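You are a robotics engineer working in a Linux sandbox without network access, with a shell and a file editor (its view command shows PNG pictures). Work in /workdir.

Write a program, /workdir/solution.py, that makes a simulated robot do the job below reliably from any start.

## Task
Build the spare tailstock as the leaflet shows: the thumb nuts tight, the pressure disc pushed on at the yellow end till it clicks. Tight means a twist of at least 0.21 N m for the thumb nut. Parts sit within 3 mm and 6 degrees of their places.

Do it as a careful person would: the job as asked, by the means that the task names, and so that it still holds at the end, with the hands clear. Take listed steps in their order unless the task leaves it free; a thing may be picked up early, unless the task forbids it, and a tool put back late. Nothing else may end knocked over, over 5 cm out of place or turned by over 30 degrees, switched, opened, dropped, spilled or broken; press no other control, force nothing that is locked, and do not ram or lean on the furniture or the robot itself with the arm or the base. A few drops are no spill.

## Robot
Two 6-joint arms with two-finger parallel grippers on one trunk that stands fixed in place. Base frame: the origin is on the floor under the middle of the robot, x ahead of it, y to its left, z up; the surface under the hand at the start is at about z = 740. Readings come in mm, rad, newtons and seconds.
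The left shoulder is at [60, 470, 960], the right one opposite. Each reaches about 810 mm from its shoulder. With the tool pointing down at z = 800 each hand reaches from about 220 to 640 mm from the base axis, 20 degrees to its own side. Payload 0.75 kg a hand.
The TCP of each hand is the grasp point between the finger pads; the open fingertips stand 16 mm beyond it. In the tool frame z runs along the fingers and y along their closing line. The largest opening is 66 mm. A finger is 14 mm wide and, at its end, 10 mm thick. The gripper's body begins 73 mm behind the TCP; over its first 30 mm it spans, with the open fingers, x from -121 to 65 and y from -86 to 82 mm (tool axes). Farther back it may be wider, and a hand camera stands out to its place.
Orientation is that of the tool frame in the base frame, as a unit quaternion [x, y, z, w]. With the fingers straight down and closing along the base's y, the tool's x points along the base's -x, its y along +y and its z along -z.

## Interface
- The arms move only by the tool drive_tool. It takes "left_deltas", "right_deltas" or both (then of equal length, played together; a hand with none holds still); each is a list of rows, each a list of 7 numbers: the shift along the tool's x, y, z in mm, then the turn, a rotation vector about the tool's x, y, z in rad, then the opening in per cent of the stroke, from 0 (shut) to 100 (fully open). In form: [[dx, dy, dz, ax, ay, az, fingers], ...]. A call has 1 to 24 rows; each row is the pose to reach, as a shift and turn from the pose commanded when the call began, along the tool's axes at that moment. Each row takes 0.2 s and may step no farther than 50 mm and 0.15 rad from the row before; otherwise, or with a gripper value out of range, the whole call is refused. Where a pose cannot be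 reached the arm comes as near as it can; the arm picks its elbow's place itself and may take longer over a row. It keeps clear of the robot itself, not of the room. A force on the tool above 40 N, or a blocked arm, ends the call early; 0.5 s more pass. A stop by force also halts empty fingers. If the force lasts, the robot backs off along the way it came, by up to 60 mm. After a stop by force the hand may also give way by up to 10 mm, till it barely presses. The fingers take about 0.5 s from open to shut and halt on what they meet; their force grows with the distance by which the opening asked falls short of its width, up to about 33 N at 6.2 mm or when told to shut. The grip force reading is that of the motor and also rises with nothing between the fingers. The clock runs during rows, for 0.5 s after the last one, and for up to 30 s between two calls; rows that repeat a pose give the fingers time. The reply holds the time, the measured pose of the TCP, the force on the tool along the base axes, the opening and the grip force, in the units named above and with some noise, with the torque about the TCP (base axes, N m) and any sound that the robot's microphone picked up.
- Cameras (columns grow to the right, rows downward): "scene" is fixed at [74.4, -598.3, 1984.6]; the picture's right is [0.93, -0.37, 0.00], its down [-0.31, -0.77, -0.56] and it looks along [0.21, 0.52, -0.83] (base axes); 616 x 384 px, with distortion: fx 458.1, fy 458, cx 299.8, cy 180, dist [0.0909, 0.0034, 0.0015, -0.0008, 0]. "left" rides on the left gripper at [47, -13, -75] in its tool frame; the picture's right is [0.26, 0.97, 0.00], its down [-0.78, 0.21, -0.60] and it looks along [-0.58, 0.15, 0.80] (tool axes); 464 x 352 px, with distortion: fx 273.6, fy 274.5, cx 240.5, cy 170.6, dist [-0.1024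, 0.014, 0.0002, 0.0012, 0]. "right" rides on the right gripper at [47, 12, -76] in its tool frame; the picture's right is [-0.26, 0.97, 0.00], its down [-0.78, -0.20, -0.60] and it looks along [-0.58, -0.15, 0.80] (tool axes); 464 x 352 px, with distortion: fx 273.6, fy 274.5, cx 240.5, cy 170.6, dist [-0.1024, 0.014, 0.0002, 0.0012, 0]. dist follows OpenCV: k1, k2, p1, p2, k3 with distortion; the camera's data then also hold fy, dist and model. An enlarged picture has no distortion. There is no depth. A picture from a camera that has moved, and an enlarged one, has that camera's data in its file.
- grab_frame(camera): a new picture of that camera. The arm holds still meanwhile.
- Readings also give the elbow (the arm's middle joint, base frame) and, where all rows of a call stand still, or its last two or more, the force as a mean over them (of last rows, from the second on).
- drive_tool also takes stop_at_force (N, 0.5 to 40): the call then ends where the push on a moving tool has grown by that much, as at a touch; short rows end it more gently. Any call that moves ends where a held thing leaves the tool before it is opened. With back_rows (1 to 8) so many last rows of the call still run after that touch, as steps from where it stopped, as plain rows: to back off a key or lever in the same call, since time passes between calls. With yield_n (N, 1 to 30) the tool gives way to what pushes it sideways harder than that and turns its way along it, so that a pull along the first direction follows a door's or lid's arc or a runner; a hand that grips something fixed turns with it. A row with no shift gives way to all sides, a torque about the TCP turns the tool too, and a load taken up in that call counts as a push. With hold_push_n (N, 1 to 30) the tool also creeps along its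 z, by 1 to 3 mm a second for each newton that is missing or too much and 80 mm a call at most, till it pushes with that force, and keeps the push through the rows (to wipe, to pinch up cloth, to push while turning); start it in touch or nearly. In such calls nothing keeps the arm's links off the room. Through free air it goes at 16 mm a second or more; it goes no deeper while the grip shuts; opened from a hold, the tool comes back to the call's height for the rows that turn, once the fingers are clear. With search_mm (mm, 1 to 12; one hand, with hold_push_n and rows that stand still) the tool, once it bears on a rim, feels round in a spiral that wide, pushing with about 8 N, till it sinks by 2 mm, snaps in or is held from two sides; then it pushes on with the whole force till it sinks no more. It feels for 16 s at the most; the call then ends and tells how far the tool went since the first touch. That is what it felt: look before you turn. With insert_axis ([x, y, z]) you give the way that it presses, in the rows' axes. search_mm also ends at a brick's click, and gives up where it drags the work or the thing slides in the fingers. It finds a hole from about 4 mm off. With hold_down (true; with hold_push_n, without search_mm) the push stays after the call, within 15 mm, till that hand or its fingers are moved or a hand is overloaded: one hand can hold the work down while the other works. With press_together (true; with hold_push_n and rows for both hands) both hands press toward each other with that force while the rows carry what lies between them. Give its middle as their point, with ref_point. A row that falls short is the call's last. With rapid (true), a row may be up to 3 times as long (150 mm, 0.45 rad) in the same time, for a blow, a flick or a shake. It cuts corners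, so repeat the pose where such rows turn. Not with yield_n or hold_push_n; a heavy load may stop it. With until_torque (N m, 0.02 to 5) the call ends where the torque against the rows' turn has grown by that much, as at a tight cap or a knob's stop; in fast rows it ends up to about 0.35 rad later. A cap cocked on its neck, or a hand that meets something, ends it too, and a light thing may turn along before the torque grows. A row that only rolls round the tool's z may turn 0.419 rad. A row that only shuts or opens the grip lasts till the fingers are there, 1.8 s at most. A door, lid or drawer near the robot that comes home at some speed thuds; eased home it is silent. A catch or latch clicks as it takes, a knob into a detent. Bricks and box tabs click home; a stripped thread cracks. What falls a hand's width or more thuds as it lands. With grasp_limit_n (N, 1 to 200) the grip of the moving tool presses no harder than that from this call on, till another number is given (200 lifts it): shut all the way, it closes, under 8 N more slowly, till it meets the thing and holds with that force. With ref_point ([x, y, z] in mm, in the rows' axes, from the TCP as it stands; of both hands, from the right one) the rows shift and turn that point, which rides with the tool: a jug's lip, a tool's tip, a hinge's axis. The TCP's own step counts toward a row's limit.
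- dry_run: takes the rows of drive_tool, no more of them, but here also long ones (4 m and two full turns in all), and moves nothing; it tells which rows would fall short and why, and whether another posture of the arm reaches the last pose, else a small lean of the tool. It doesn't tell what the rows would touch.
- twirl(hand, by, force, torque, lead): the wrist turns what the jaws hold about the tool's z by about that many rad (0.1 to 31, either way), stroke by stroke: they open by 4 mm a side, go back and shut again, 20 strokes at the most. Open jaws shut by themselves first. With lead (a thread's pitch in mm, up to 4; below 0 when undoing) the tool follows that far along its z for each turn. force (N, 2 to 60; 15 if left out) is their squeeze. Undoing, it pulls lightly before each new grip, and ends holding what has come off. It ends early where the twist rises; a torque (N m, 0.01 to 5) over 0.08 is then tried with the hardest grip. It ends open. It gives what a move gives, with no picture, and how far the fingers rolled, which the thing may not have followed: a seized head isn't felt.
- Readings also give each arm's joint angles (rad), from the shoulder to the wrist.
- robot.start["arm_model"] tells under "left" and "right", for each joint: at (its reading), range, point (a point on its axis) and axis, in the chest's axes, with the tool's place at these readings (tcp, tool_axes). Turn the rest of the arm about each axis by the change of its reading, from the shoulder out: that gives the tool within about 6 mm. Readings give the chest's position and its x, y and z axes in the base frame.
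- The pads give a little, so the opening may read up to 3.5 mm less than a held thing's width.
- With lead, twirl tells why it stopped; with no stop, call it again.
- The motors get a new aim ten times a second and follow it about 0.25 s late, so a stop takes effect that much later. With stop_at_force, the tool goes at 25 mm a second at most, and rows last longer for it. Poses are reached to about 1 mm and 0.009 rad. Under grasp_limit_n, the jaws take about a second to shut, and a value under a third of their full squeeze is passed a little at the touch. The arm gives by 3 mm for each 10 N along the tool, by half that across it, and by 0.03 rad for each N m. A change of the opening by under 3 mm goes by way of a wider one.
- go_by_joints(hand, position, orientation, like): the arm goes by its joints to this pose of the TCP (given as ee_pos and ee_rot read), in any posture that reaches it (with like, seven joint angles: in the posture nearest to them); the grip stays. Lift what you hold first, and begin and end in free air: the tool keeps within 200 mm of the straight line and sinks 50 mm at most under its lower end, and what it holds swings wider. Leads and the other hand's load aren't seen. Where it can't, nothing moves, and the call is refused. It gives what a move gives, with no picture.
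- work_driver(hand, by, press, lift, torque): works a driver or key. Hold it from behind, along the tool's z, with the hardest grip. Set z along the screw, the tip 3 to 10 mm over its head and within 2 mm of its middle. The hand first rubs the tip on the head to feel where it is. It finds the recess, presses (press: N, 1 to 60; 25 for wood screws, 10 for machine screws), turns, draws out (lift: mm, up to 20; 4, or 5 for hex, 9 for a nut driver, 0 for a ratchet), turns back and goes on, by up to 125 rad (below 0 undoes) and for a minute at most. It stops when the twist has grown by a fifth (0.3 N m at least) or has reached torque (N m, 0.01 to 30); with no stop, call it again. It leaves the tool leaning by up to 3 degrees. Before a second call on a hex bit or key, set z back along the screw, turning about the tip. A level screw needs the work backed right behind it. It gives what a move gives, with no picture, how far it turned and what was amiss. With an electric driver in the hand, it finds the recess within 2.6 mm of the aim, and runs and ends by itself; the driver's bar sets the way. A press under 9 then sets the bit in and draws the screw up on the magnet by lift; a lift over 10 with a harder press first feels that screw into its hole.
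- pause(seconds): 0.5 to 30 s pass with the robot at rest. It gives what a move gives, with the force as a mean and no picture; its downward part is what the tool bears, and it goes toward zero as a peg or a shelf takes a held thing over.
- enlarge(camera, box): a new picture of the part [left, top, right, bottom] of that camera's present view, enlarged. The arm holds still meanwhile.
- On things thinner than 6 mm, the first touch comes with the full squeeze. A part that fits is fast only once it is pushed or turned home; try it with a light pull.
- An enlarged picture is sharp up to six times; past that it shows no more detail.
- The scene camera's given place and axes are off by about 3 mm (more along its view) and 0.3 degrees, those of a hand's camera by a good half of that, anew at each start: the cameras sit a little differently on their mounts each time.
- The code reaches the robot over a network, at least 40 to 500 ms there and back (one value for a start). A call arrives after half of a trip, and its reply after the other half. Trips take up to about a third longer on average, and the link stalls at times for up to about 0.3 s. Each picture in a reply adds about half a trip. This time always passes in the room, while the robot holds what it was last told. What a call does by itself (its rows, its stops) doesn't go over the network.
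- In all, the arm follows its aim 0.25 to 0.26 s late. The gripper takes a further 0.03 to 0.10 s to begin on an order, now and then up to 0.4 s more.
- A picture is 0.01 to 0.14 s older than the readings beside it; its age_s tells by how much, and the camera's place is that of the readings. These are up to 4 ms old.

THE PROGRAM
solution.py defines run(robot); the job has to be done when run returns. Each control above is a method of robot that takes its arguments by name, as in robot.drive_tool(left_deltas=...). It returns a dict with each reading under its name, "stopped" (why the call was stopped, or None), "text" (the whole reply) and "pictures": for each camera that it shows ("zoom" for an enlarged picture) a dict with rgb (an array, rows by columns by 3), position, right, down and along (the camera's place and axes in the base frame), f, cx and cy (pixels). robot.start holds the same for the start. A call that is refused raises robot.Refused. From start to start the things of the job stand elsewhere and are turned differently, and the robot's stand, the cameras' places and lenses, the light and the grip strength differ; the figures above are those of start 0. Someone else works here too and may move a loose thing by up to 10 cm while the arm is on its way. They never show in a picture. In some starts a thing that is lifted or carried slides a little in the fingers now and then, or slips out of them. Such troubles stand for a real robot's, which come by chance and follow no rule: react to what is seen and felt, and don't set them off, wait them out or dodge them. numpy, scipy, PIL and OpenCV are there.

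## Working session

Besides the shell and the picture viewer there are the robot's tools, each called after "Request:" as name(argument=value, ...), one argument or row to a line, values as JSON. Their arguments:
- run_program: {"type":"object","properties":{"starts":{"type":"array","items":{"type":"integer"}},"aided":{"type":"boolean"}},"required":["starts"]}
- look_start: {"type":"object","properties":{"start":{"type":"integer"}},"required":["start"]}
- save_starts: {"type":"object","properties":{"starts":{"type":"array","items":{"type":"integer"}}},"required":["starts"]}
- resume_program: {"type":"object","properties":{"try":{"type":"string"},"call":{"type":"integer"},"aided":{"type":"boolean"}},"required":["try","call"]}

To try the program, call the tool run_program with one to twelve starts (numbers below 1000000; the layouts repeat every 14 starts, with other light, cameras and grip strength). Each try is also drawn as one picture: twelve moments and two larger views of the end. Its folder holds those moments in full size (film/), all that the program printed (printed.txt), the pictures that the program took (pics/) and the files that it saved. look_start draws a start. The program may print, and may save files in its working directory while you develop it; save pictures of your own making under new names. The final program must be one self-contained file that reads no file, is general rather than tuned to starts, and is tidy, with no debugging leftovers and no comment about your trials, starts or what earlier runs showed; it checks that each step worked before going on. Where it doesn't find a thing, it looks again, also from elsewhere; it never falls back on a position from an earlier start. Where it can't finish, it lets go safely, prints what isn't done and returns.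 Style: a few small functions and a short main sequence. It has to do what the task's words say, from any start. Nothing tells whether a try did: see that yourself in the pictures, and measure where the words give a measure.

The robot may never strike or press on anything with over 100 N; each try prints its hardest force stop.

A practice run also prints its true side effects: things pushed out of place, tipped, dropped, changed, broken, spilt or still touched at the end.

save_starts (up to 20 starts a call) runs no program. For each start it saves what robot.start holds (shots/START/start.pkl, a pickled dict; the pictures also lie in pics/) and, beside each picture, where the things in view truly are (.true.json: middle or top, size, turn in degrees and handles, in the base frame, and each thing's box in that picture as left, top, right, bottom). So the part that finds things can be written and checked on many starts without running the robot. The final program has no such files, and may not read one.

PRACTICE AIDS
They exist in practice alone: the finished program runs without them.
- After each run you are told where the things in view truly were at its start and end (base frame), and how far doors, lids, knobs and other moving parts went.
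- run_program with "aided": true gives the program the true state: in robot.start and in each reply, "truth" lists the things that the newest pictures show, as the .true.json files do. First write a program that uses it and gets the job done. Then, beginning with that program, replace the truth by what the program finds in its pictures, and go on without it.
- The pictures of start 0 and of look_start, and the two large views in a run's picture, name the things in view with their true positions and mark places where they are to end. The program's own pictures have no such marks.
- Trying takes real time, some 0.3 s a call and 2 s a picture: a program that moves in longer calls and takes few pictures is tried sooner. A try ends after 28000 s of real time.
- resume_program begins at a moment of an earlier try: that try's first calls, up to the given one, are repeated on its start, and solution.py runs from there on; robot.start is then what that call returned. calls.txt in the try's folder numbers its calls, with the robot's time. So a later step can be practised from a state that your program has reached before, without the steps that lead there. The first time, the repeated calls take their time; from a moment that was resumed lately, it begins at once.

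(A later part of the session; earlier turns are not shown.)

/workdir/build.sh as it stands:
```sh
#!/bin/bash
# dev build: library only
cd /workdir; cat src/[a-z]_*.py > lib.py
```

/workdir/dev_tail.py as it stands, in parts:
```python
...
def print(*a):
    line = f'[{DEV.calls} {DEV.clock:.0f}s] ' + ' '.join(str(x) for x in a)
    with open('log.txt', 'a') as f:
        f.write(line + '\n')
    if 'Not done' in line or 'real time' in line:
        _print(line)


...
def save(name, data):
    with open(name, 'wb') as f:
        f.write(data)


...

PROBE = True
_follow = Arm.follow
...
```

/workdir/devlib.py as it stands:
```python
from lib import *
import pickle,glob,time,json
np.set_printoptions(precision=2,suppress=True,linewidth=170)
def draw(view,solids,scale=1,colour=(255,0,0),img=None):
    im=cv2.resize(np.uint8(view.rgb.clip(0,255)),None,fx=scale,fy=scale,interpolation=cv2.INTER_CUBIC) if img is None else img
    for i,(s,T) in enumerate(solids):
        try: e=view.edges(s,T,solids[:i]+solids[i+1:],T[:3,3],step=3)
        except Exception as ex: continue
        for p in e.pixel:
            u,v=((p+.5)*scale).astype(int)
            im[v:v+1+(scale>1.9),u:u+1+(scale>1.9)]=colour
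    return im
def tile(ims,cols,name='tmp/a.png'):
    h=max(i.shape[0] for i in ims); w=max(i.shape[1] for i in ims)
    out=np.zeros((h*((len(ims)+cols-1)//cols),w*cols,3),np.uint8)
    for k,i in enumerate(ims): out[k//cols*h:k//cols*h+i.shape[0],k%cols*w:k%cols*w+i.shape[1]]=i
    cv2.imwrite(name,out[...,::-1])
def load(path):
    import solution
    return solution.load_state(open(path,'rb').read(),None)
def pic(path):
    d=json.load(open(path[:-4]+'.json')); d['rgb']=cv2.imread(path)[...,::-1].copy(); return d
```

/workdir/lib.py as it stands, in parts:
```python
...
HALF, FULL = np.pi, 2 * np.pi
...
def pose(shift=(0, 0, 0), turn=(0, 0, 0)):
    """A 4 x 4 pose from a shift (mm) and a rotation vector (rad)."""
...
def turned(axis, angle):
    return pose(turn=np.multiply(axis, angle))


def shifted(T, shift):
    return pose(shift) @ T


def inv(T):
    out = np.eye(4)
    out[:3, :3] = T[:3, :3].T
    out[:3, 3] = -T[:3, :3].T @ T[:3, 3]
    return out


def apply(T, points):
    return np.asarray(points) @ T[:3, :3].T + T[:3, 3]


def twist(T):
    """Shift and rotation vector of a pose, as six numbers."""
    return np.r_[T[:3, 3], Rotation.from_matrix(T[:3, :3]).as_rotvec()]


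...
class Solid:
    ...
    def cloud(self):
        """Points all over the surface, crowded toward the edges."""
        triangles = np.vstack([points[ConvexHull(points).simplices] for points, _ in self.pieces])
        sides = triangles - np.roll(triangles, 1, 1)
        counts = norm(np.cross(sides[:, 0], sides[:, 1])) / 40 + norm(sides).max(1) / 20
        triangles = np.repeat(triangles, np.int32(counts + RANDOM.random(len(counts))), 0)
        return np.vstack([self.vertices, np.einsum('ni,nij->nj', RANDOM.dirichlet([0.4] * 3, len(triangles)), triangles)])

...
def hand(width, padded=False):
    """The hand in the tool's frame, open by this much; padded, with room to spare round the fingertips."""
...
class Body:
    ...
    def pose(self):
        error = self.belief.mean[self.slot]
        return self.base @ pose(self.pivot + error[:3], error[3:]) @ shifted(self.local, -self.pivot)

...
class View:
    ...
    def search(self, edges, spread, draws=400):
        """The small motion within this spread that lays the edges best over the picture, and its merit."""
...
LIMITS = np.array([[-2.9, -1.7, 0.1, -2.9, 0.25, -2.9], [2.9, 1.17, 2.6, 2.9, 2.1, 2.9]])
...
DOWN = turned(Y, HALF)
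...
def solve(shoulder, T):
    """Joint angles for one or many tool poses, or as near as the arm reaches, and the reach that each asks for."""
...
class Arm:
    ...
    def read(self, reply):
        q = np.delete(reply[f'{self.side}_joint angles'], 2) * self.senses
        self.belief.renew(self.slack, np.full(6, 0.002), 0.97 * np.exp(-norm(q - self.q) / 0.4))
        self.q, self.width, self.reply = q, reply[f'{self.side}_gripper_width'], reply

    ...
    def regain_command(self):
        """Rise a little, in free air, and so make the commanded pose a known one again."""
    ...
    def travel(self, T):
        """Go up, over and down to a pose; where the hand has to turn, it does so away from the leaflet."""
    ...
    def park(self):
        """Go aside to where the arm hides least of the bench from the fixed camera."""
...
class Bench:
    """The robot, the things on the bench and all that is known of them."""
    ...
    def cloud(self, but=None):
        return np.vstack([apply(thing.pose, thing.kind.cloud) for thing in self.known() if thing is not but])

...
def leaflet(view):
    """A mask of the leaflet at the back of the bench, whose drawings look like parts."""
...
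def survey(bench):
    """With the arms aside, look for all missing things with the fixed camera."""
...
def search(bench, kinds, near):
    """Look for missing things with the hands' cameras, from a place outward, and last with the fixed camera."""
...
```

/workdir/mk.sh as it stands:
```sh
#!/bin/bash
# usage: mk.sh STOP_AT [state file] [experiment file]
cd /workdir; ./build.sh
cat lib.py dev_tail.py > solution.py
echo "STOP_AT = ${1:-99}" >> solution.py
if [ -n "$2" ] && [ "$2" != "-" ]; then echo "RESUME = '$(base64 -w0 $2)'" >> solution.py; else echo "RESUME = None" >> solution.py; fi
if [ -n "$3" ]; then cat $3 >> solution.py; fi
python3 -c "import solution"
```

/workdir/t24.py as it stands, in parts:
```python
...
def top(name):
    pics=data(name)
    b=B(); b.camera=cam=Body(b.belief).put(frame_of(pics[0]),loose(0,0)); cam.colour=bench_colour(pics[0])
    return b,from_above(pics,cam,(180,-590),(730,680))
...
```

View /workdir/tmp/b.png

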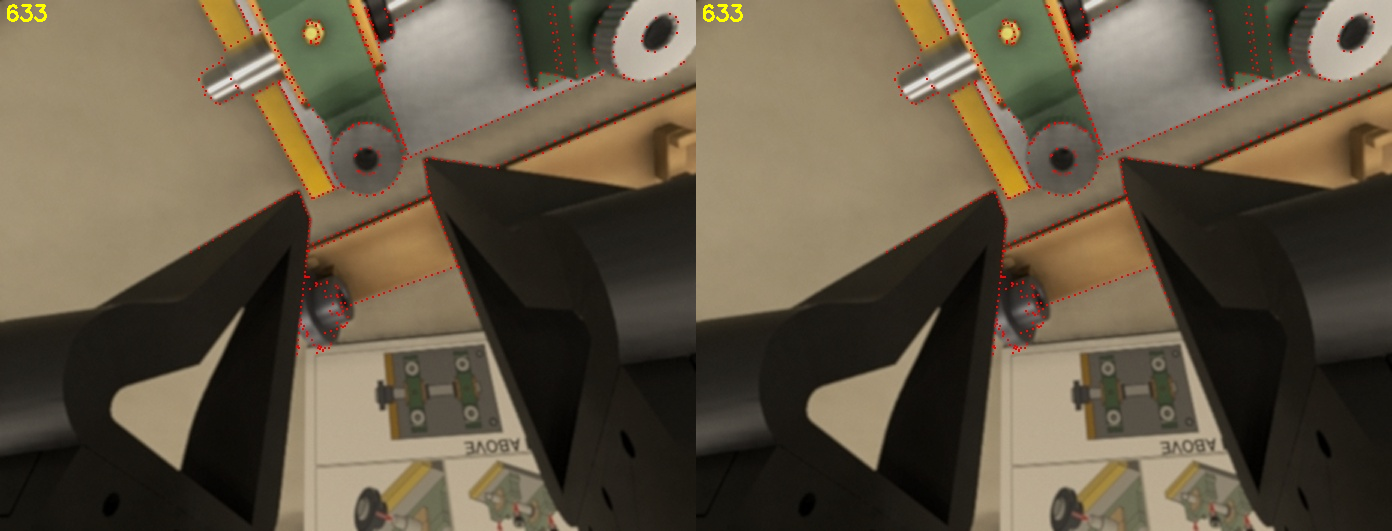

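View /workdir/tmp/a.png

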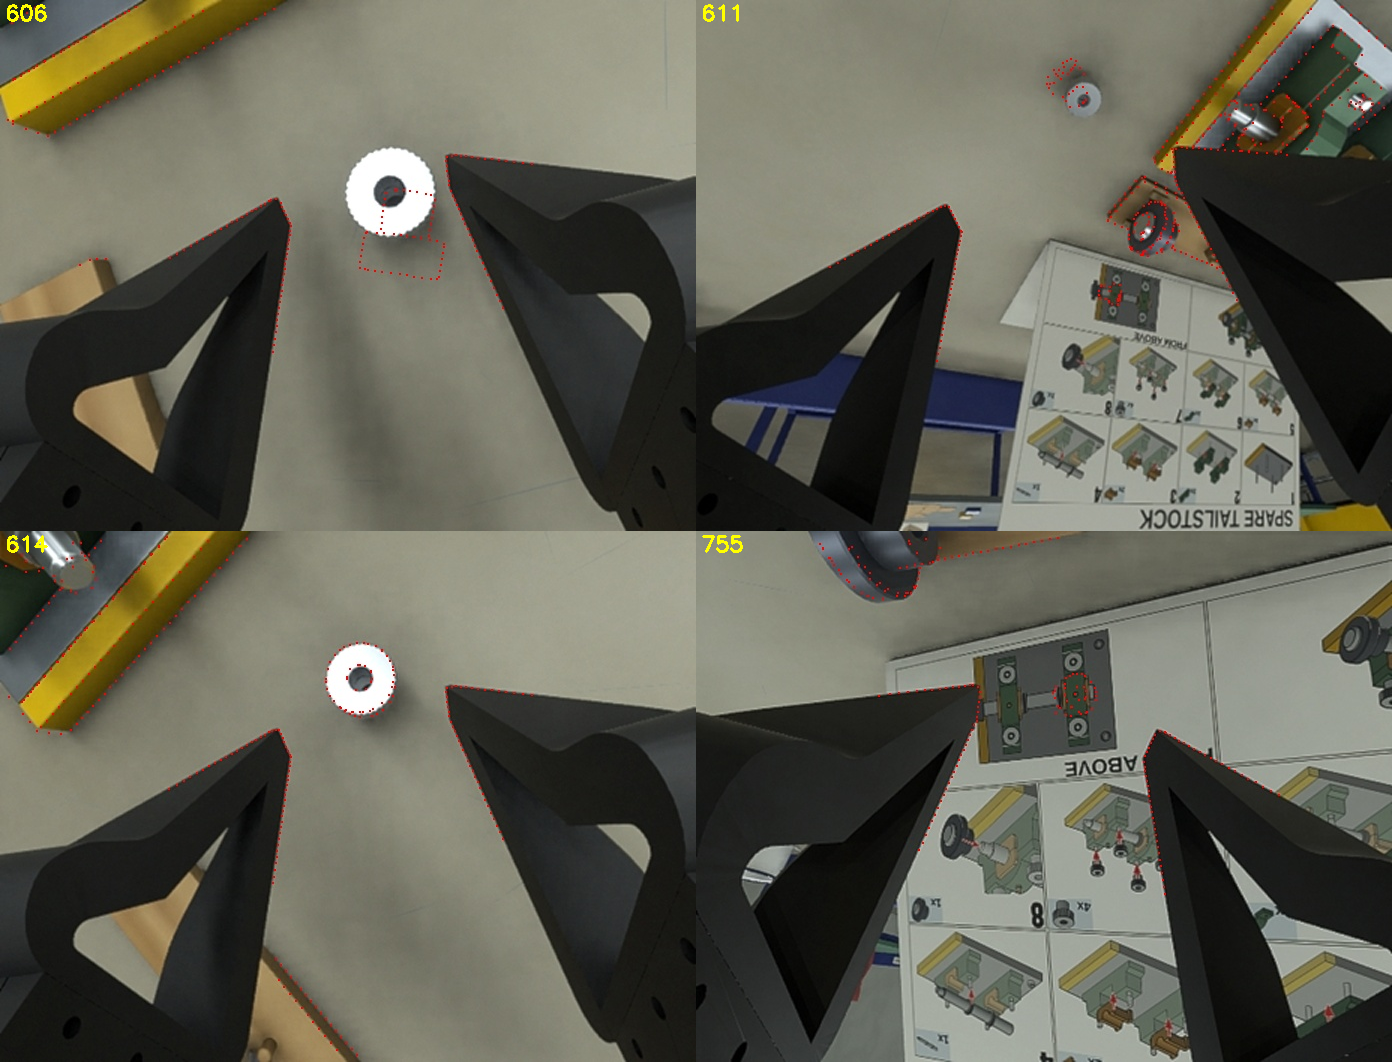

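```bash
cd /workdir; python3 - <<'E'
import json,glob
import numpy as np
for s in range(14):
    T={}
    for f in glob.glob(f'shots/{s}/pics/*.true.json'):
        d=json.load(open(f))
        if s==0 and 'scene' in f: print(str(d)[:1500])
        for t in (d['things'] if isinstance(d,dict) and 'things' in d else d):
            T[(t['name'],tuple(t.get('centre') or t.get('top')))]=t
    names=sorted({k[0] for k in T})
    if s==0: print(names)
    out=[]
    for (n,c),t in T.items():
        if any(w in n for w in ('leaflet','plate','rest','stand')): out.append(f"{n[:8]}{np.int32(c[:2])}{t.get('yaw')}")
    far=sorted([(int(c[0]),int(c[1]),n[:9]) for (n,c),t in T.items() if any(w in n for w in ('nut','block','cap','shell')) and 'board' not in n],reverse=True)[:3]
    print(s,*out,far)
E
```

```text
[]
0 []
1 []
2 []
3 spindle [597 196]-94.0 [(550, -45, 'bearing c'), (540, -206, 'bearing c'), (428, -101, 'thumb nut')]
4 []
5 spindle [545 159]-84.0 leaflet[724 101]-93.0 [(496, 509, 'bearing b'), (495, -100, 'bearing c'), (391, -44, 'bearing c')]
6 []
7 spindle [621 191]-91.0 [(631, -231, 'bearing c'), (514, 30, 'bearing c'), (490, -55, 'thumb nut')]
8 []
9 []
10 spindle [534 -13]-88.0 [(554, -261, 'bearing c'), (501, -425, 'thumb nut'), (378, -131, 'bearing c')]
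11 []
12 []
13 []
```

```bash
cd /workdir; cat shots/5/pics/000_scene.true.json | head -c 1200; echo; ls shots/1/pics; python3 - <<'E'
import pickle,glob
import numpy as np
for f in sorted(glob.glob('runs/025_start*/survey.pkl')+glob.glob('runs/026*/truth_end.pkl')):
    T=pickle.load(open(f,'rb'))
    if 'survey' in f: T=T[1]
    if not T: continue
    out=[f"{t['name'][:8]}{np.int32(t['centre'])}{t.get('yaw')} {t['size'] if 'leaf' in t['name'] else ''}" for t in T if any(w in t['name'] for w in ('leaflet','plate','rest'))]
    far=sorted([(int(t['centre'][0]),int(t['centre'][1]),t['name'][-5:]) for t in T if any(w in t['name'] for w in ('nut','block','cap','shell')) and 'board' not in t['name']],reverse=True)[:2]
    print(f.split('/')[1],*out,far if 'survey' in f else '')
E
```

```text
{"time_s": 0.0, "things": [{"name": "bearing half", "centre": [453.0, 308.0, 750.0], "size": [37.0, 46.0, 21.0], "yaw": 15.0, "tilt": 0, "foot_top_z": [740.0, 761.0], "box": [222, 206, 242, 227]}, {"name": "bearing half", "centre": [385.0, -152.0, 750.0], "size": [37.0, 46.0, 21.0], "yaw": -101.0, "tilt": 180, "foot_top_z": [740.0, 761.0], "box": [327, 109, 346, 127]}, {"name": "bearing block", "centre": [318.0, 424.0, 761.0], "size": [28.0, 140.0, 42.0], "yaw": -158.0, "tilt": 0, "foot_top_z": [740.0, 782.0], "box": [240, 247, 263, 304]}, {"name": "bearing cap", "centre": [391.0, -44.0, 759.0], "size": [28.0, 116.0, 38.0], "yaw": -94.0, "tilt": 0, "foot_top_z": [740.0, 778.0]}, {"name": "bearing half", "centre": [251.0, 309.0, 750.0], "size": [37.0, 46.0, 21.0], "yaw": 31.0, "tilt": 0, "foot_top_z": [740.0, 761.0], "box": [292, 240, 308, 260]}, {"name": "bearing half", "centre": [448.0, -236.0, 750.0], "size": [37.0, 46.0, 21.0], "yaw": -108.0, "tilt": 180, "foot_top_z": [740.0, 761.0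], "box": [322, 86, 340, 103]}, {"name": "bearing block", "centre": [496.0, 509.0, 761.0], "size": [28.0, 140.0, 42.0], "yaw": -6.0, "tilt": 0, "foot_top_z": [740.0, 782.0], "box": [144, 244, 195, 297
000_left.json
000_left.png
000_right.json
000_right.png
000_scene.json
000_scene.png
025_start101 [(550, -45, 'g cap'), (540, -206, 'g cap')]
025_start103 [(496, 509, 'block'), (495, -100, 'g cap')]
025_start105 [(631, -231, 'g cap'), (514, 30, 'g cap')]
025_start108 [(554, -261, 'g cap'), (501, -425, 'b nut')]
026_start1 
026_start10 
026_start11 
026_start13 spindle [546  74 755]-96.0  
026_start3 
026_start4 
026_start5 
026_start6 
026_start7 
026_start8 
026_start9 
026_start98 
```

Request:
save_starts(
  starts=[0,1,2,3,4,5,6,7,8,9,10,11,12,13],
)

```text
shots/0: start.pkl, 
shots/1: start.pkl, 
shots/2: start.pkl, 
shots/3: start.pkl, pics/000_scene.true.json, pics/000_right.true.json, pics/000_left.true.json
shots/4: start.pkl, 
shots/5: start.pkl, pics/000_scene.true.json, pics/000_right.true.json, pics/000_left.true.json
shots/6: start.pkl, 
shots/7: start.pkl, pics/000_scene.true.json, pics/000_right.true.json, pics/000_left.true.json
shots/8: start.pkl, 
shots/9: start.pkl, 
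shots/10: start.pkl, pics/000_scene.true.json, pics/000_right.true.json, pics/000_left.true.json
shots/11: start.pkl, 
shots/12: start.pkl, 
shots/13: start.pkl, 
```

```bash
cd /workdir; python3 - <<'E'
import json
for s in (3,5,7,10):
    d=json.load(open(f'shots/{s}/pics/000_scene.true.json'))
    print(s,[ (t['name'],t['centre'],t['size'],t['yaw']) for t in d['things'] if not any(w in t['name'] for w in ('nut','bearing'))])
E
for s in 1 3 4 5 6 7 8 9 10 11 13 98; do grep -m1 survey runs/026_start$s/log.txt | cut -c1-330; done; cat t24.py
```

```text
3 [('steel spindle', [601.0, 240.0, 773.0], [30.0, 30.0, 184.0], 176.0), ('pressure disc', [589.0, 79.0, 777.0], [56.0, 56.0, 35.0], 178.0), ('spindle rest', [597.0, 196.0, 755.0], [300.0, 60.0, 31.0], -94.0)]
5 [('steel spindle', [541.0, 203.0, 773.0], [30.0, 30.0, 184.0], -174.0), ('pressure disc', [559.0, 43.0, 777.0], [56.0, 56.0, 35.0], -171.0), ('spindle rest', [545.0, 159.0, 755.0], [300.0, 60.0, 31.0], -84.0), ('leaflet', [724.0, 101.0, 873.0], [420.0, 193.0, 265.0], -93.0)]
7 [('steel spindle', [623.0, 235.0, 773.0], [30.0, 30.0, 184.0], 179.0), ('pressure disc', [621.0, 73.0, 777.0], [56.0, 56.0, 35.0], -178.0), ('spindle rest', [621.0, 191.0, 755.0], [300.0, 60.0, 31.0], -91.0)]
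10 [('steel spindle', [534.0, 31.0, 773.0], [30.0, 30.0, 184.0], -178.0), ('pressure disc', [538.0, -130.0, 777.0], [56.0, 56.0, 35.0], -176.0), ('spindle rest', [534.0, -13.0, 755.0], [300.0, 60.0, 31.0], -88.0)]
[14 16s] survey pla[439  90] spi[574 151] nut[ 350 -163] blo[555 485] blo[399 330] cap[ 595 -392] cap[ 577 -121] she[308  83] she[307 213] she[ 508 -195]F she[ 439 -276]F dis[569  33]S spi[577 196]S nut[283 -77] nut[ 429 -118] nut[ 337 -406] nut[ 349 -191] missing []
[14 17s] survey pla[444 145] spi[600 193] nut[ 337 -182] blo[344 337] cap[ 544 -209] cap[554 -49] she[ 633 -199]F she[ 436 -199]F she[523 498] she[456 389] dis[592  76]S spi[604 237]S nut[ 431 -103]F nut[ 366 -329] nut[ 324 -242] nut[ 328 -184] missing ['block']
[12 11s] survey pla[439 199] spi[573 254] nut[335 -80] blo[342 558] blo[350 433] cap[523 -11] cap[318 254] she[482 590] she[548 462] she[ 546 -171]F she[423 -85]F dis[600 139]S spi[564 297]S nut[ 329 -223] nut[430 -19] nut[293  28] nut[354 -87] missing []
[14 16s] survey pla[398 144] spi[554 157] nut[ 294 -135] blo[503 507] blo[325 422] cap[400 -50] cap[ 505 -105] she[461 305] she[ 458 -242]F she[ 394 -157]F dis[568  39]S spi[550 201]S nut[264  36] nut[ 361 -309] nut[ 356 -211] nut[ 298 -122]S missing ['shell']
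[14 16s] survey pla[390 155] spi[565 157] nut[ 302 -164] blo[293 352] blo[333 553] cap[ 437 -157] cap[376  15] she[ 587 -184]F she[424 353] she[408 -90]F she[292 464] dis[552  40]S spi[570 200]S nut[247  10]S nut[ 218 -114] nut[ 292 -295] nut[ 654 -544]S missing []
[13 17s] survey pla[447 205] spi[628 197] nut[341 -74] blo[329 507] blo[313 282] cap[520  37] cap[ 636 -225] she[567 407] she[467 505] she[ 503 -113]F she[ 432 -147]F dis[627  79]S spi[630 241]S nut[417  10] nut[496 -49] nut[ 426 -213] nut[295 -53] missing []
[14 16s] survey pla[397 150] spi[579 236] nut[ 306 -128] blo[307 298] blo[370 439] cap[535 -53] cap[305  33] she[470 463] she[497 296] she[ 393 -165]F she[ 490 -192]S dis[577 118]S spi[580 280]S nut[231 -35] nut[ 240 -142] nut[409 -53] nut[ 330 -184] missing []
[14 17s] survey pla[447   0] spi[616  51] nut[ 322 -214] blo[663 333] blo[348 284] cap[ 636 -232] cap[ 517 -176] she[466 244] she[353 139] she[ 426 -316]F she[ 538 -315]F dis[643 -62]S spi[606  95]S nut[ 433 -197] nut[353 -61]F nut[ 519 -403] nut[ 328 -242] missing []
[14 16s] survey pla[386  -9] spi[530 -19] nut[ 281 -289] blo[338 207] blo[297 382] cap[ 374 -138] cap[ 551 -269] she[562 254] she[309 140] she[ 440 -291]F she[ 534 -363]F dis[ 534 -137]S spi[530  26]S nut[ 498 -434] nut[ 270 -145] nut[ 338 -327] nut[ 228 -254] missing []
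[14 18s] survey pla[445  83] spi[602 132] nut[ 321 -110] blo[504 402] blo[313 214] cap[ 483 -400] cap[ 649 -124] she[641 383] she[ 416 -299]F she[ 498 -215]F she[494 252] dis[591  16]S spi[607 176]S nut[ 405 -233] nut[ 471 -120] nut[ 303 -159] nut[ 349 -202] missing []
[14 16s] survey pla[388  42] spi[543  68] blo[310 346] blo[328 231] cap[ 575 -158] she[475 394] she[479 262] she[ 521 -312]F she[ 458 -203]F dis[532 -48]S spi[548 111]S nut[ 347 -155] nut[ 280 -191] missing ['nut board', 'cap', 'nut', 'nut']
[13 15s] survey pla[433 153] spi[571 199] nut[ 339 -116] blo[297 216] blo[493 381] cap[ 477 -248] cap[599 -71] she[ 448 -188]F she[ 475 -108]F she[372 598] she[336 357] dis[566  83]S spi[573 242]S nut[ 303 -319] nut[248  -5]S nut[491 -29]S missing ['nut']
from devlib import *
import sys,lib
class B(Bench):
    def __init__(s):
        s.belief=Belief(); s.things=[Body(s.belief,k) for k in KINDS for _ in range(k.count)]; s.arms=[]; s.plate=s.things[0]
def data(name):
    d=glob.glob(f'runs/{name}')[0]
    import os
    if os.path.exists(d+'/survey.pkl'): return pickle.load(open(d+'/survey.pkl','rb'))[0]
    if os.path.exists(d+'/log.pkl'): return pickle.load(open(d+'/log.pkl','rb'))[1:]
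    return [pic(p) for p in sorted(glob.glob(d+'/pics/*zoom.png'))[:8]]
def top(name):
    pics=data(name)
    b=B(); b.camera=cam=Body(b.belief).put(frame_of(pics[0]),loose(0,0)); cam.colour=bench_colour(pics[0])
    return b,from_above(pics,cam,(180,-590),(730,680))
if __name__=='__main__':
  for name in sys.argv[1:]:
    b,v=top(name); t=time.time(); b.front=front_edge(v) if hasattr(lib,'front_edge') else 0
    for k in KINDS: find(b,v,k)
    i=int(name.split('start')[1])
    print(name,i%14,'front',b.front,'missing',[t.kind.name for t in b.things if t.local is None],round(time.time()-t,1))
    print('   ',' '.join('%s%s:%.2f%s'%(t.kind.name[:3],t.centre[:2].round().astype(int),b.fit(v,t,enough=2,search=False).share,{1:'',-1:'F',0:'S'}[round(t.pose[2,2])]) for t in b.known()).replace('[ ','[').replace('  ',' '))
    cv2.imwrite(f'tmp/top{i}.png',np.uint8(draw(v,b.solids())*(1-.4*leaflet(v)[...,None]*[1,1,0]))[...,::-1])
    pickle.dump((b.front,[(t.kind.name,t.pose) for t in b.known()]),open(f'tmp/found{i}.pkl','wb'))
```

```bash
cd /workdir; export OMP_NUM_THREADS=1 OPENBLAS_NUM_THREADS=1; ./build.sh; cat > t26.py <<'E'
from t24 import *
ims=[]
for name in ['026_start%d'%s for s in (1,3,4,5,6,7,8,9,10,11,13,98)]+['025_start%d'%s for s in (99,100,101,102,103,104,105,106,107,108,109)]:
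    b,v=top(name)
    im=np.uint8(v.rgb.clip(0,255)*(1-.35*leaflet(v)[...,None]*[1,1,0]))[:300]
    im=cv2.resize(im,None,fx=.42,fy=.42,interpolation=cv2.INTER_AREA)[...,::-1].copy()
    cv2.putText(im,name[4:],(3,14),0,.5,(0,255,255),1); ims.append(im)
ims.append(ims[0]*0)
cv2.imwrite('tmp/a.png',np.vstack([np.hstack(ims[i:i+3]) for i in range(0,24,3)]))
E
python3 t26.py 2>&1 | tail -3
```

```text
(no output)
```

View /workdir/tmp/a.png

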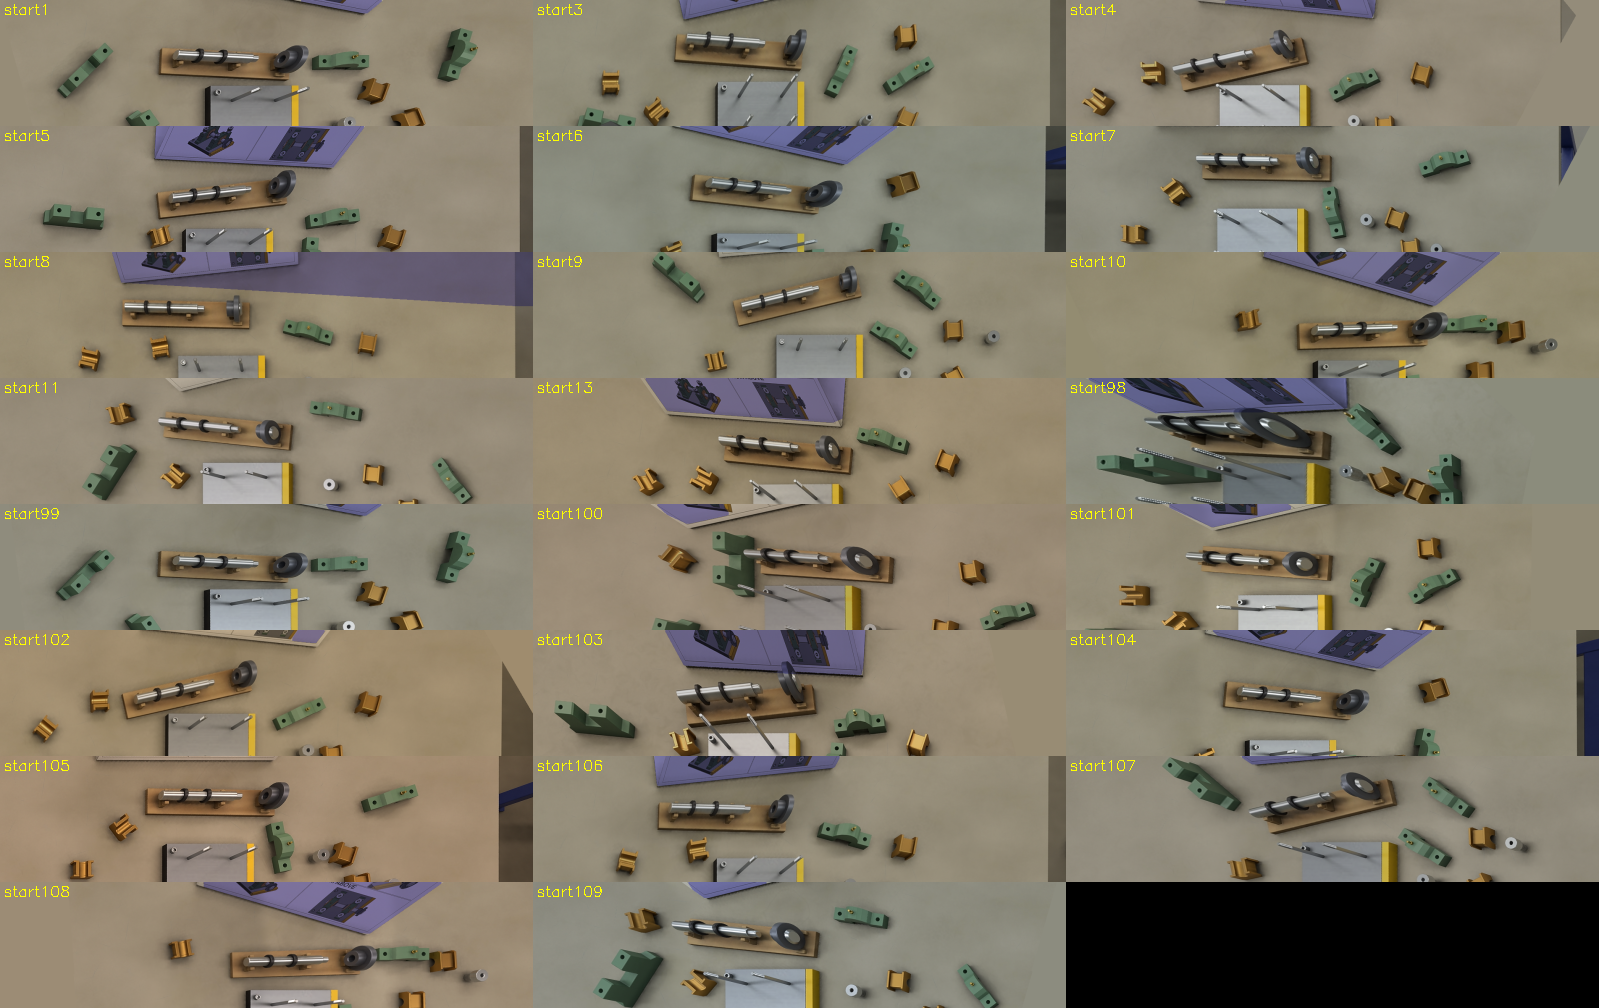

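```bash
cd /workdir; sed -i 's/^PROBE = True/PROBE = False/' dev_tail.py; cat > e6.py <<'E'
def EXPERIMENT(robot):
    bench = Bench(robot)
    rng = np.random.default_rng(1)
    data = []
    for arm in bench.arms:
        arm.park()
    for arm in bench.arms:
        T0 = pose((330, 250 * arm.sign, 900)) @ DOWN
        arm.travel(T0)
        arm.regain_command()
        n = 0
        while n < 260:
            y, z = rng.uniform(-200, 380) * arm.sign, rng.uniform(750, 900)
            tilt, az, yaw = rng.choice([0, rng.uniform(0, 1.1)], p=[.15, .85]), rng.uniform(0, FULL), rng.uniform(-3, 3)
            R = pose(turn=tilt * np.array([np.cos(az), np.sin(az), 0])) @ turned(Z, yaw) @ DOWN
            Ts = [shifted(R, (x, y, z)) for x in np.arange(400, 169, -10)]
            q, reach = solve(arm.shoulder, np.array(Ts))
            ok = (reach < 595) & (q > LIMITS[0]).all(1) & (q < LIMITS[1]).all(1) & (abs(q[:, 3]) < 1.9)
            if not ok[4:].all() or abs(q[0, 5] - arm.q[5]) > 2.6:
                continue
            n += 1
            rows = [[*twist(inv(arm.command) @ T).tolist(), 60] for T in Ts]
            try:
                r = robot.robot.dry_run(**{f'{arm.side}_deltas': rows})
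            except robot.Refused as e:
                print('ref', str(e)[:100])
                continue
            data.append((arm.side, np.array(Ts), r['text']))
            if n < 4:
                print(r['text'][:700], list(r.keys()))
        arm.park()
    save('deck.pkl', _pickle.dumps(data))
E
./mk.sh 99 - e6.py
```

```text
(no output)
```

Request:
run_program(
  starts=[6],
)

```text
start 6: the program ran to its end; ended at 176 s after 535 calls; force stops 0; side effects: none; picture: runs/028_start6/film.png
truly, at the start (base frame, mm): 
truly, at the end (base frame, mm):
```

```bash
cd /workdir; head -c 2500 runs/028_start6/log.txt; ls -la runs/028_start6/deck.pkl
```

```text
[3 9s]       move l 29 by [-254.6  561.2 -130.6] miss [-0.8 -1.6 -1.7] dq [2117 -237  750   -2 -524  714] mq [ 3 -2  8 -2 -5  3] shift [0.7 1.1 1.2] F [0.7, 1.9, -0.9] R 339
[6 16s]       move r 23 by [ -67.4 -576.7  -83.9] miss [-2.6  3.  -2.1] dq [-1718  -431   875     0  -468  -916] mq [ 2 -7 15 -2 -5  3] shift [ 1.8 -2.6  1.4] F [-4.8, 5.2, -4.8] R 339
[8 25s]       move l 28 by [ 219.8 -514.   -18.3] miss [2.2 2.6 3.7] dq [-2086   179  -153     2   -27  -686] mq [  9  -2 -12   2  21  14] shift [-2.  -0.7 -3.2] F [-3.3, 3.5, -4.9] R 375
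[9 26s] every row is in reach ['stopped', 'text', 'every row is in reach', 'pictures']
[9 26s] left hand would fall short: row 22, 23, 24 (row 22: the arm would meet the robot's body; short by 6.0 mm and 0.0 rad; no clear posture reaches the last pose from here) ['stopped', 'text', 'left hand would fall short', 'pictures']
[9 26s] left hand would fall short: row 20, 21, 22, 23, 24 (row 20: the arm would meet the robot's body; short by 6.0 mm and 0.0 rad; no clear posture reaches the last pose from here) ['stopped', 'text', 'left hand would fall short', 'pictures']
[11 99s]       move l 28 by [-220.6  513.5   -3.2] miss [ 1.8 -0.5  2.6] dq [2077 -152  198   -1  -65  674] mq [-5 -5 -5 -2 10 -2] shift [-3.  -0.5 -5. ] F [0.0, -3.2, -5.3] R 339
[12 104s]       move r 20 by [ 63.6 432.2 -17.9] miss [ 3.8 -2.9  1.8] dq [1481  184 -160    1  -27  680] mq [-16  -2  -5   5   3 -19] shift [-1.6  0.5  0.3] F [-2.1, -1.9, -2.7] R 375
[13 105s] right hand would fall short: row 19, 20, 21, 22, 23, 24 (row 19: the arm would meet the robot's body; short by 4.0 mm and 0.0 rad; no clear posture reaches the last pose from here) ['stopped', 'text', 'right hand would fall short', 'pictures']
[13 105s] right hand would fall short: row 18, 19, 20, 21, 22, 23, 24 (row 18: the arm would meet the robot's body; short by 13.0 mm and 0.0 rad; no clear posture reaches the last pose from here) ['stopped', 'text', 'right hand would fall short', 'pictures']
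[13 105s] every row is in reach ['stopped', 'text', 'every row is in reach', 'pictures']
[14 176s]       move r 20 by [ -62.3 -431.3    1.8] miss [-2.2  1.1 -1.7] dq [-1470  -155   183    -5   -46  -665] mq [-1 -4 10 -3 -5  0] shift [-0.8 -0.4  1.1] F [-1.4, 2.1, -2.8] R 339
-rw-r--r-- 1 agent agent 1691574 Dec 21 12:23 runs/028_start6/deck.pkl
```

```bash
cd /workdir; cat > t27.py <<'E'
from devlib import *
import re
from scipy.optimize import least_squares, differential_evolution
D=pickle.load(open('runs/028_start6/deck.pkl','rb'))
S=[];free=[]
for side,Ts,text in D:
    m=re.search(r"\(row (\d+): (.*?); short by ([\d.]+) mm",text)
    if not m: free.append((side,Ts[-1])); continue
    k=int(m.group(1))-1
    if 'body' not in m.group(2): continue
    if k==0: continue
    S.append((side,shifted(Ts[k],X*min(float(m.group(3)),10))))
print(len(D),len(S),len(free))
H=hand(40,True)
def pts(T): return apply(T,H.cloud)
P=np.array([pts(T) for _,T in S]); F=np.array([pts(T) for _,T in free])
def front(P,zt,zb,sl):
    x=P[...,0]+np.maximum(P[...,2]-zt,0)*sl+np.maximum(zb-P[...,2],0)*sl
    return x.min(1)
def cost(p):
    r=front(P,*p[1:])-p[0]
    return np.minimum(abs(r),30).sum()+np.clip(p[0]-front(F,*p[1:]),0,30).sum()
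r=differential_evolution(cost,[(100,220),(780,950),(700,880),(.5,8)],maxiter=25,popsize=8,seed=0)
print(r.x,r.fun/len(S))
p=r.x; res=front(P,*p[1:])-p[0]
print(np.percentile(res,[0,1,5,25,50,75,95,99,100]).round(), np.sort(front(F,*p[1:])-p[0])[:10].round())
for i in list(np.argsort(-res)[:14])+list(np.argsort(res)[:6]):
    T=S[i][1]; x=P[i][:,0]+np.maximum(P[i][:,2]-p[1],0)*p[3]+np.maximum(p[2]-P[i][:,2],0)*p[3]
    print(S[i][0],round(res[i]),T[:3,3].round(),'z',T[:3,2].round(2),'x',T[:3,0].round(2),H.cloud[x.argmin()].round())
E
python3 t27.py
```

```text
520 326 173
[181.83 831.6  725.49   8.  ] 7.875165041591447
[-56. -36. -19.  -7.   0.   4.  11.  40. 103.] [-107.  -95.  -44.  -40.  -25.  -14.  -12.  -11.  -11.  -10.]
right 103 [ 188. -129.  877.] z [ 0.65 -0.14 -0.74] x [-0.21 -0.98 -0.  ] [ 8. 30. 16.]
right 58 [199.  21. 868.] z [ 0.25  0.48 -0.84] x [ 0.87 -0.49 -0.02] [-7. 30. 16.]
right 58 [ 213. -128.  860.] z [ 0.22  0.04 -0.97] x [-0.4   0.91 -0.06] [  8. -30.  16.]
right 42 [ 217. -104.  853.] z [-0.1   0.26 -0.96] x [-0.29  0.91  0.28] [ -7. -30.  16.]
right 33 [ 230. -185.  862.] z [ 0.65 -0.39 -0.65] x [-0.51 -0.86  0.  ] [ 9. 31. 11.]
right 33 [204. -87. 852.] z [ 0. -0. -1.] x [-0.38  0.93 -0.  ] [  8. -30.  16.]
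right 22 [ 224. -107.  859.] z [ 0.25 -0.74 -0.62] x [-0.83 -0.5   0.26] [ 9. 31. 11.]
right 20 [193.  -6. 850.] z [ 0.02 -0.06 -1.  ] x [-0.94  0.34 -0.04] [ 8. 30. 16.]
left 18 [204. 292. 863.] z [ 0.43  0.41 -0.81] x [-0.6   0.8   0.08] [ -7. -30.  16.]
right 17 [ 255. -288.  833.] z [ 0.55 -0.19 -0.81] x [ 0.15 -0.94  0.31] [-20.  44. -33.]
left 17 [239. 215. 833.] z [ 0.35  0.28 -0.89] x [0.05 0.95 0.31] [-12. -38. -16.]
right 16 [ 218. -194.  844.] z [-0.23 -0.08 -0.97] x [ 0.3   0.94 -0.15] [  8. -21.  16.]
right 16 [ 219. -340.  857.] z [ 0.02 -0.83 -0.55] x [-0.59 -0.45  0.67] [-5. 30. 16.]
right 15 [204. -80. 856.] z [ 0.56 -0.46 -0.69] x [-0.83 -0.32 -0.46] [11. 33.  4.]
left -56 [ 214. -158.  865.] z [ 0.82 -0.29 -0.5 ] x [-0.54 -0.67 -0.5 ] [ 22.  84. -74.]
right -53 [235.   9. 784.] z [ 0.22 -0.21 -0.95] x [ 0.9  -0.33  0.28] [-113.  -24.  -86.]
left -39 [214. 177. 824.] z [ 0.3   0.62 -0.73] x [-0.51 -0.54 -0.67] [ 66.  27. -66.]
left -38 [228.  97. 784.] z [ 0.24 -0.08 -0.97] x [-0.95 -0.24 -0.22] [ 66.  27. -66.]
left -29 [229.  51. 791.] z [ 0.1   0.35 -0.93] x [0.78 0.55 0.29] [-113.   24.  -86.]
left -28 [250.  78. 793.] z [ 0.45  0.04 -0.89] x [-0.76 -0.51 -0.4 ] [ 66.  27. -79.]
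```

```bash
cd /workdir; cat > t28.py <<'E'
exec(open('t27.py').read().split("H=hand")[0])
for w in (40,66):
  H=hand(w,True)
  C=H.cloud[::3]
  C=np.vstack([H.vertices,C])
  P=np.array([apply(T,C) for _,T in S]); F=np.array([apply(T,C) for _,T in free])
  def dist(P,xf,zt,zb):
    dx=P[...,0]-xf; dz=np.maximum(P[...,2]-zt,zb-P[...,2])
    return np.hypot(np.maximum(dx,0),np.maximum(dz,0))+np.minimum(np.maximum(dx,dz),0)
  def cost(p):
    r=dist(P,*p[1:]).min(1)-p[0]
    return np.minimum(abs(r),20).sum()+np.clip(p[0]-dist(F,*p[1:]).min(1),0,20).sum()
  r=differential_evolution(cost,[(0,40),(120,200),(780,900),(700,860)],maxiter=20,popsize=7,seed=0)
  p=r.x; res=dist(P,*p[1:]).min(1)-p[0]
  print(w,r.x,r.fun/len(S),np.percentile(res,[0,1,5,25,50,75,95,99,100]).round(), np.sort(dist(F,*p[1:]).min(1)-p[0])[:10].round())
  for i in list(np.argsort(-res)[:8])+list(np.argsort(res)[:4]):
    T=S[i][1]
    print(S[i][0],round(res[i]),T[:3,3].round(),'z',T[:3,2].round(2),'x',T[:3,0].round(2),C[dist(P[i],*p[1:]).argmin()].round())
E
python3 t28.py
```

```text
520 326 173
40 [ 28.19 200.   804.08 860.  ] 0.4678062586634823 [-0. -0. -0. -0.  0.  0.  2.  6. 13.] [-0. -0. -0. -0. -0. -0. -0.  0.  0.  0.]
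right 13 [ 188. -129.  877.] z [ 0.65 -0.14 -0.74] x [-0.21 -0.98 -0.  ] [ 8. 30. 16.]
left 6 [218. 195. 754.] z [-0.64 -0.53 -0.56] x [-0.43  0.85 -0.32] [ 20. -57. -72.]
right 6 [ 213. -128.  860.] z [ 0.22  0.04 -0.97] x [-0.4   0.91 -0.06] [  8. -30.  16.]
right 6 [199.  21. 868.] z [ 0.25  0.48 -0.84] x [ 0.87 -0.49 -0.02] [ 8. 30. 16.]
right 6 [ 219. -265.  759.] z [-0.72 -0.03 -0.69] x [ 0.29 -0.92 -0.26] [-23.  48. -48.]
right 5 [ 204. -359.  777.] z [-0.85 -0.14 -0.5 ] x [-0.47 -0.2   0.86] [ 31.  48. -43.]
right 5 [ 230. -185.  862.] z [ 0.65 -0.39 -0.65] x [-0.51 -0.86  0.  ] [12. 34. -1.]
right 5 [204. -87. 852.] z [ 0. -0. -1.] x [-0.38  0.93 -0.  ] [ -1. -20.  16.]
left 0 [219.  86. 784.] z [-0.39 -0.27 -0.88] x [-0.56 -0.69  0.46] [ 27.  26. -37.]
left 0 [218. -86. 787.] z [-0.07 -0.51 -0.86] x [-0.96 -0.19  0.19] [ 22.  47. -75.]
right 0 [ 227. -210.  811.] z [ 0.12 -0.14 -0.98] x [-0.77  0.61 -0.18] [ 18. -23. -24.]
right 0 [ 174. -239.  839.] z [-0.03 -0.7  -0.72] x [ 0.85 -0.4   0.35] [-14. -23. -17.]
66 [  0.   175.04 832.28 755.75] 2.745540106400596 [-12.  -9.  -5.  -2.  -0.   2.   5.  12.  15.] [-11.  -5.  -0.   1.   1.   2.   2.   2.   3.   3.]
right 15 [ 315. -171.  795.] z [ 0.73 -0.33 -0.59] x [-0.49 -0.86 -0.13] [  22.   84. -102.]
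left 15 [317.  -6. 798.] z [ 0.76 -0.06 -0.64] x [-0.44  0.69 -0.58] [  22.  -84. -102.]
left 13 [304. 276. 786.] z [ 0.73  0.25 -0.64] x [-0.62  0.63 -0.47] [ 66. -27. -92.]
right 12 [320.  55. 812.] z [ 0.8  -0.08 -0.59] x [-0.03 -0.99  0.1 ] [  22.   84. -102.]
right 11 [ 300. -209.  777.] z [ 0.61 -0.04 -0.79] x [-0.66 -0.58 -0.48] [  22.   84. -102.]
right 9 [ 296. -216.  752.] z [ 0.47 -0.52 -0.71] x [-0.66 -0.75  0.12] [  22.   84. -102.]
right 8 [ 308. -154.  761.] z [ 0.52  0.23 -0.82] x [-0.43 -0.76 -0.48] [  22.   84. -102.]
left 8 [347.  61. 813.] z [ 0.84 -0.06 -0.53] x [0.5  0.44 0.75] [ -90.  -24. -135.]
right -12 [240.  -1. 764.] z [ 0.12  0.15 -0.98] x [-0.97  0.21 -0.08] [ 66. -27. -66.]
left -12 [250.  78. 793.] z [ 0.45  0.04 -0.89] x [-0.76 -0.51 -0.4 ] [ 66.  27. -66.]
left -11 [244. 149. 755.] z [ 0.13  0.43 -0.89] x [-0.82 -0.46 -0.35] [ 65.  27. -90.]
right -9 [ 280. -196.  769.] z [ 0.67 -0.2  -0.72] x [-0.72  0.05 -0.69] [ 66. -27. -92.]
```

```bash
cd /workdir; grep -E "^\[(633|635|637|639) " runs/026_start9/log.txt | cut -c1-140; cat devlib.py; cat t_plan.py
```

```text
[633 1632s]     fit nut 0.58/67 moved [ 0.61 -0.24 -0.05] 0.3
[633 1632s] inspect nut left [256. 158. 754.] -> [(array([257.6, 155.1, 753.7]), 0.0)]
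[633 1632s] take nut left at [258. 155. 754.] tool z [-0.64 -0.08 -0.77] cost 11.1 relay [300. -80. 740.]
[635 1641s]     fit nut 0.38/289 moved [0.14 0.05 0.14] 0.1
[635 1641s]     fit nut 0.39/287 moved [ 4.06  0.56 -0.26] 1.4
[635 1641s]     fit nut 0.34/265 moved [ 8.38 -1.07 -0.52] 3.2
[635 1641s]   taken False width 38.6 of 27.2
[637 1650s]     fit nut 0.65/69 moved [ 0.26  0.45 -0.16] 3.2
[637 1650s] inspect nut left [258. 155. 754.] -> [(array([263.8, 155.9, 753.6]), 0.0)]
[637 1650s] take nut left at [264. 156. 754.] tool z [-0.64 -0.06 -0.77] cost 11.1 relay [300. -80. 740.]
[639 1659s]     fit nut 0.36/291 moved [ 0.    0.07 -0.41] 0.9
[639 1659s]     fit nut 0.35/293 moved [ 1.11  0.17 -0.17] 2.6
[639 1659s]     fit nut 0.28/291 moved [ 2.59  2.39 -0.67] 0.1
[639 1659s]   taken False width 38.1 of 27.2
from lib import *
import pickle,glob,time,json
np.set_printoptions(precision=2,suppress=True,linewidth=170)
def draw(view,solids,scale=1,colour=(255,0,0),img=None):
    im=cv2.resize(np.uint8(view.rgb.clip(0,255)),None,fx=scale,fy=scale,interpolation=cv2.INTER_CUBIC) if img is None else img
    for i,(s,T) in enumerate(solids):
        try: e=view.edges(s,T,solids[:i]+solids[i+1:],T[:3,3],step=3)
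        except Exception as ex: continue
        for p in e.pixel:
            u,v=((p+.5)*scale).astype(int)
            im[v:v+1+(scale>1.9),u:u+1+(scale>1.9)]=colour
    return im
def tile(ims,cols,name='tmp/a.png'):
    h=max(i.shape[0] for i in ims); w=max(i.shape[1] for i in ims)
    out=np.zeros((h*((len(ims)+cols-1)//cols),w*cols,3),np.uint8)
    for k,i in enumerate(ims): out[k//cols*h:k//cols*h+i.shape[0],k%cols*w:k%cols*w+i.shape[1]]=i
    cv2.imwrite(name,out[...,::-1])
def load(path):
    import solution
    return solution.load_state(open(path,'rb').read(),None)
def pic(path):
    d=json.load(open(path[:-4]+'.json')); d['rgb']=cv2.imread(path)[...,::-1].copy(); return d
from devlib import *
import sys,lib
class R:
    def __init__(s,i): s.start=pickle.load(open(f'shots/{i}/start.pkl','rb'))
for i in eval(sys.argv[1]):
    b=Bench(R(i))
    b.front,items=pickle.load(open(f'tmp/found{i if i in (0,12,13) else 98+i}.pkl','rb'))
    for name,T in items:
        th=next(t for t in b.things if t.kind.name==name and t.local is None); th.put(T,flat(5,.03))
    for a in b.arms: a.parked=True
    print('layout',i,'plate',b.plate.centre.round())
    t0=time.time(); out=[]
    for seat in SEATS:
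        for leg in range(4):
            ly=b.lying(seat.kind)
            if not ly: out.append(seat.kind.name+':MISSING'); break
            p=min((plan(b,t,seat) for t in ly),key=lambda p:p.cost)
            T0=p.thing.pose@p.pick
            goal=(b.plate.pose@seat.pose if p.relay is None else p.relay)@p.end
            T1=goal@p.start@p.grip.pose
            out.append('%s:%s%.1f(%d,%d)%s'%(seat.kind.name[:3],p.arm.side[0],p.cost-2*p.legs,np.degrees(np.arccos(-T0[2,2].clip(-1,1))),np.degrees(np.arccos(-T1[2,2].clip(-1,1))),'' if p.relay is None else '>%d,%d'%(p.relay[0,3]-b.front,p.relay[1,3])))
            if p.cost>NEVER: out[-1]+='NEVER%s'%p.thing.centre.round(); p.thing.put(inv(b.plate.pose)@b.plate.pose@seat.pose,flat(1,.01),b.plate); break
            if p.relay is None:
                p.thing.put(inv(b.plate.pose)@goal,flat(1,.01),b.plate); break
            p.thing.put(goal,flat(1,.01))
    print('   ',' '.join(out),round(time.time()-t0,1))
```

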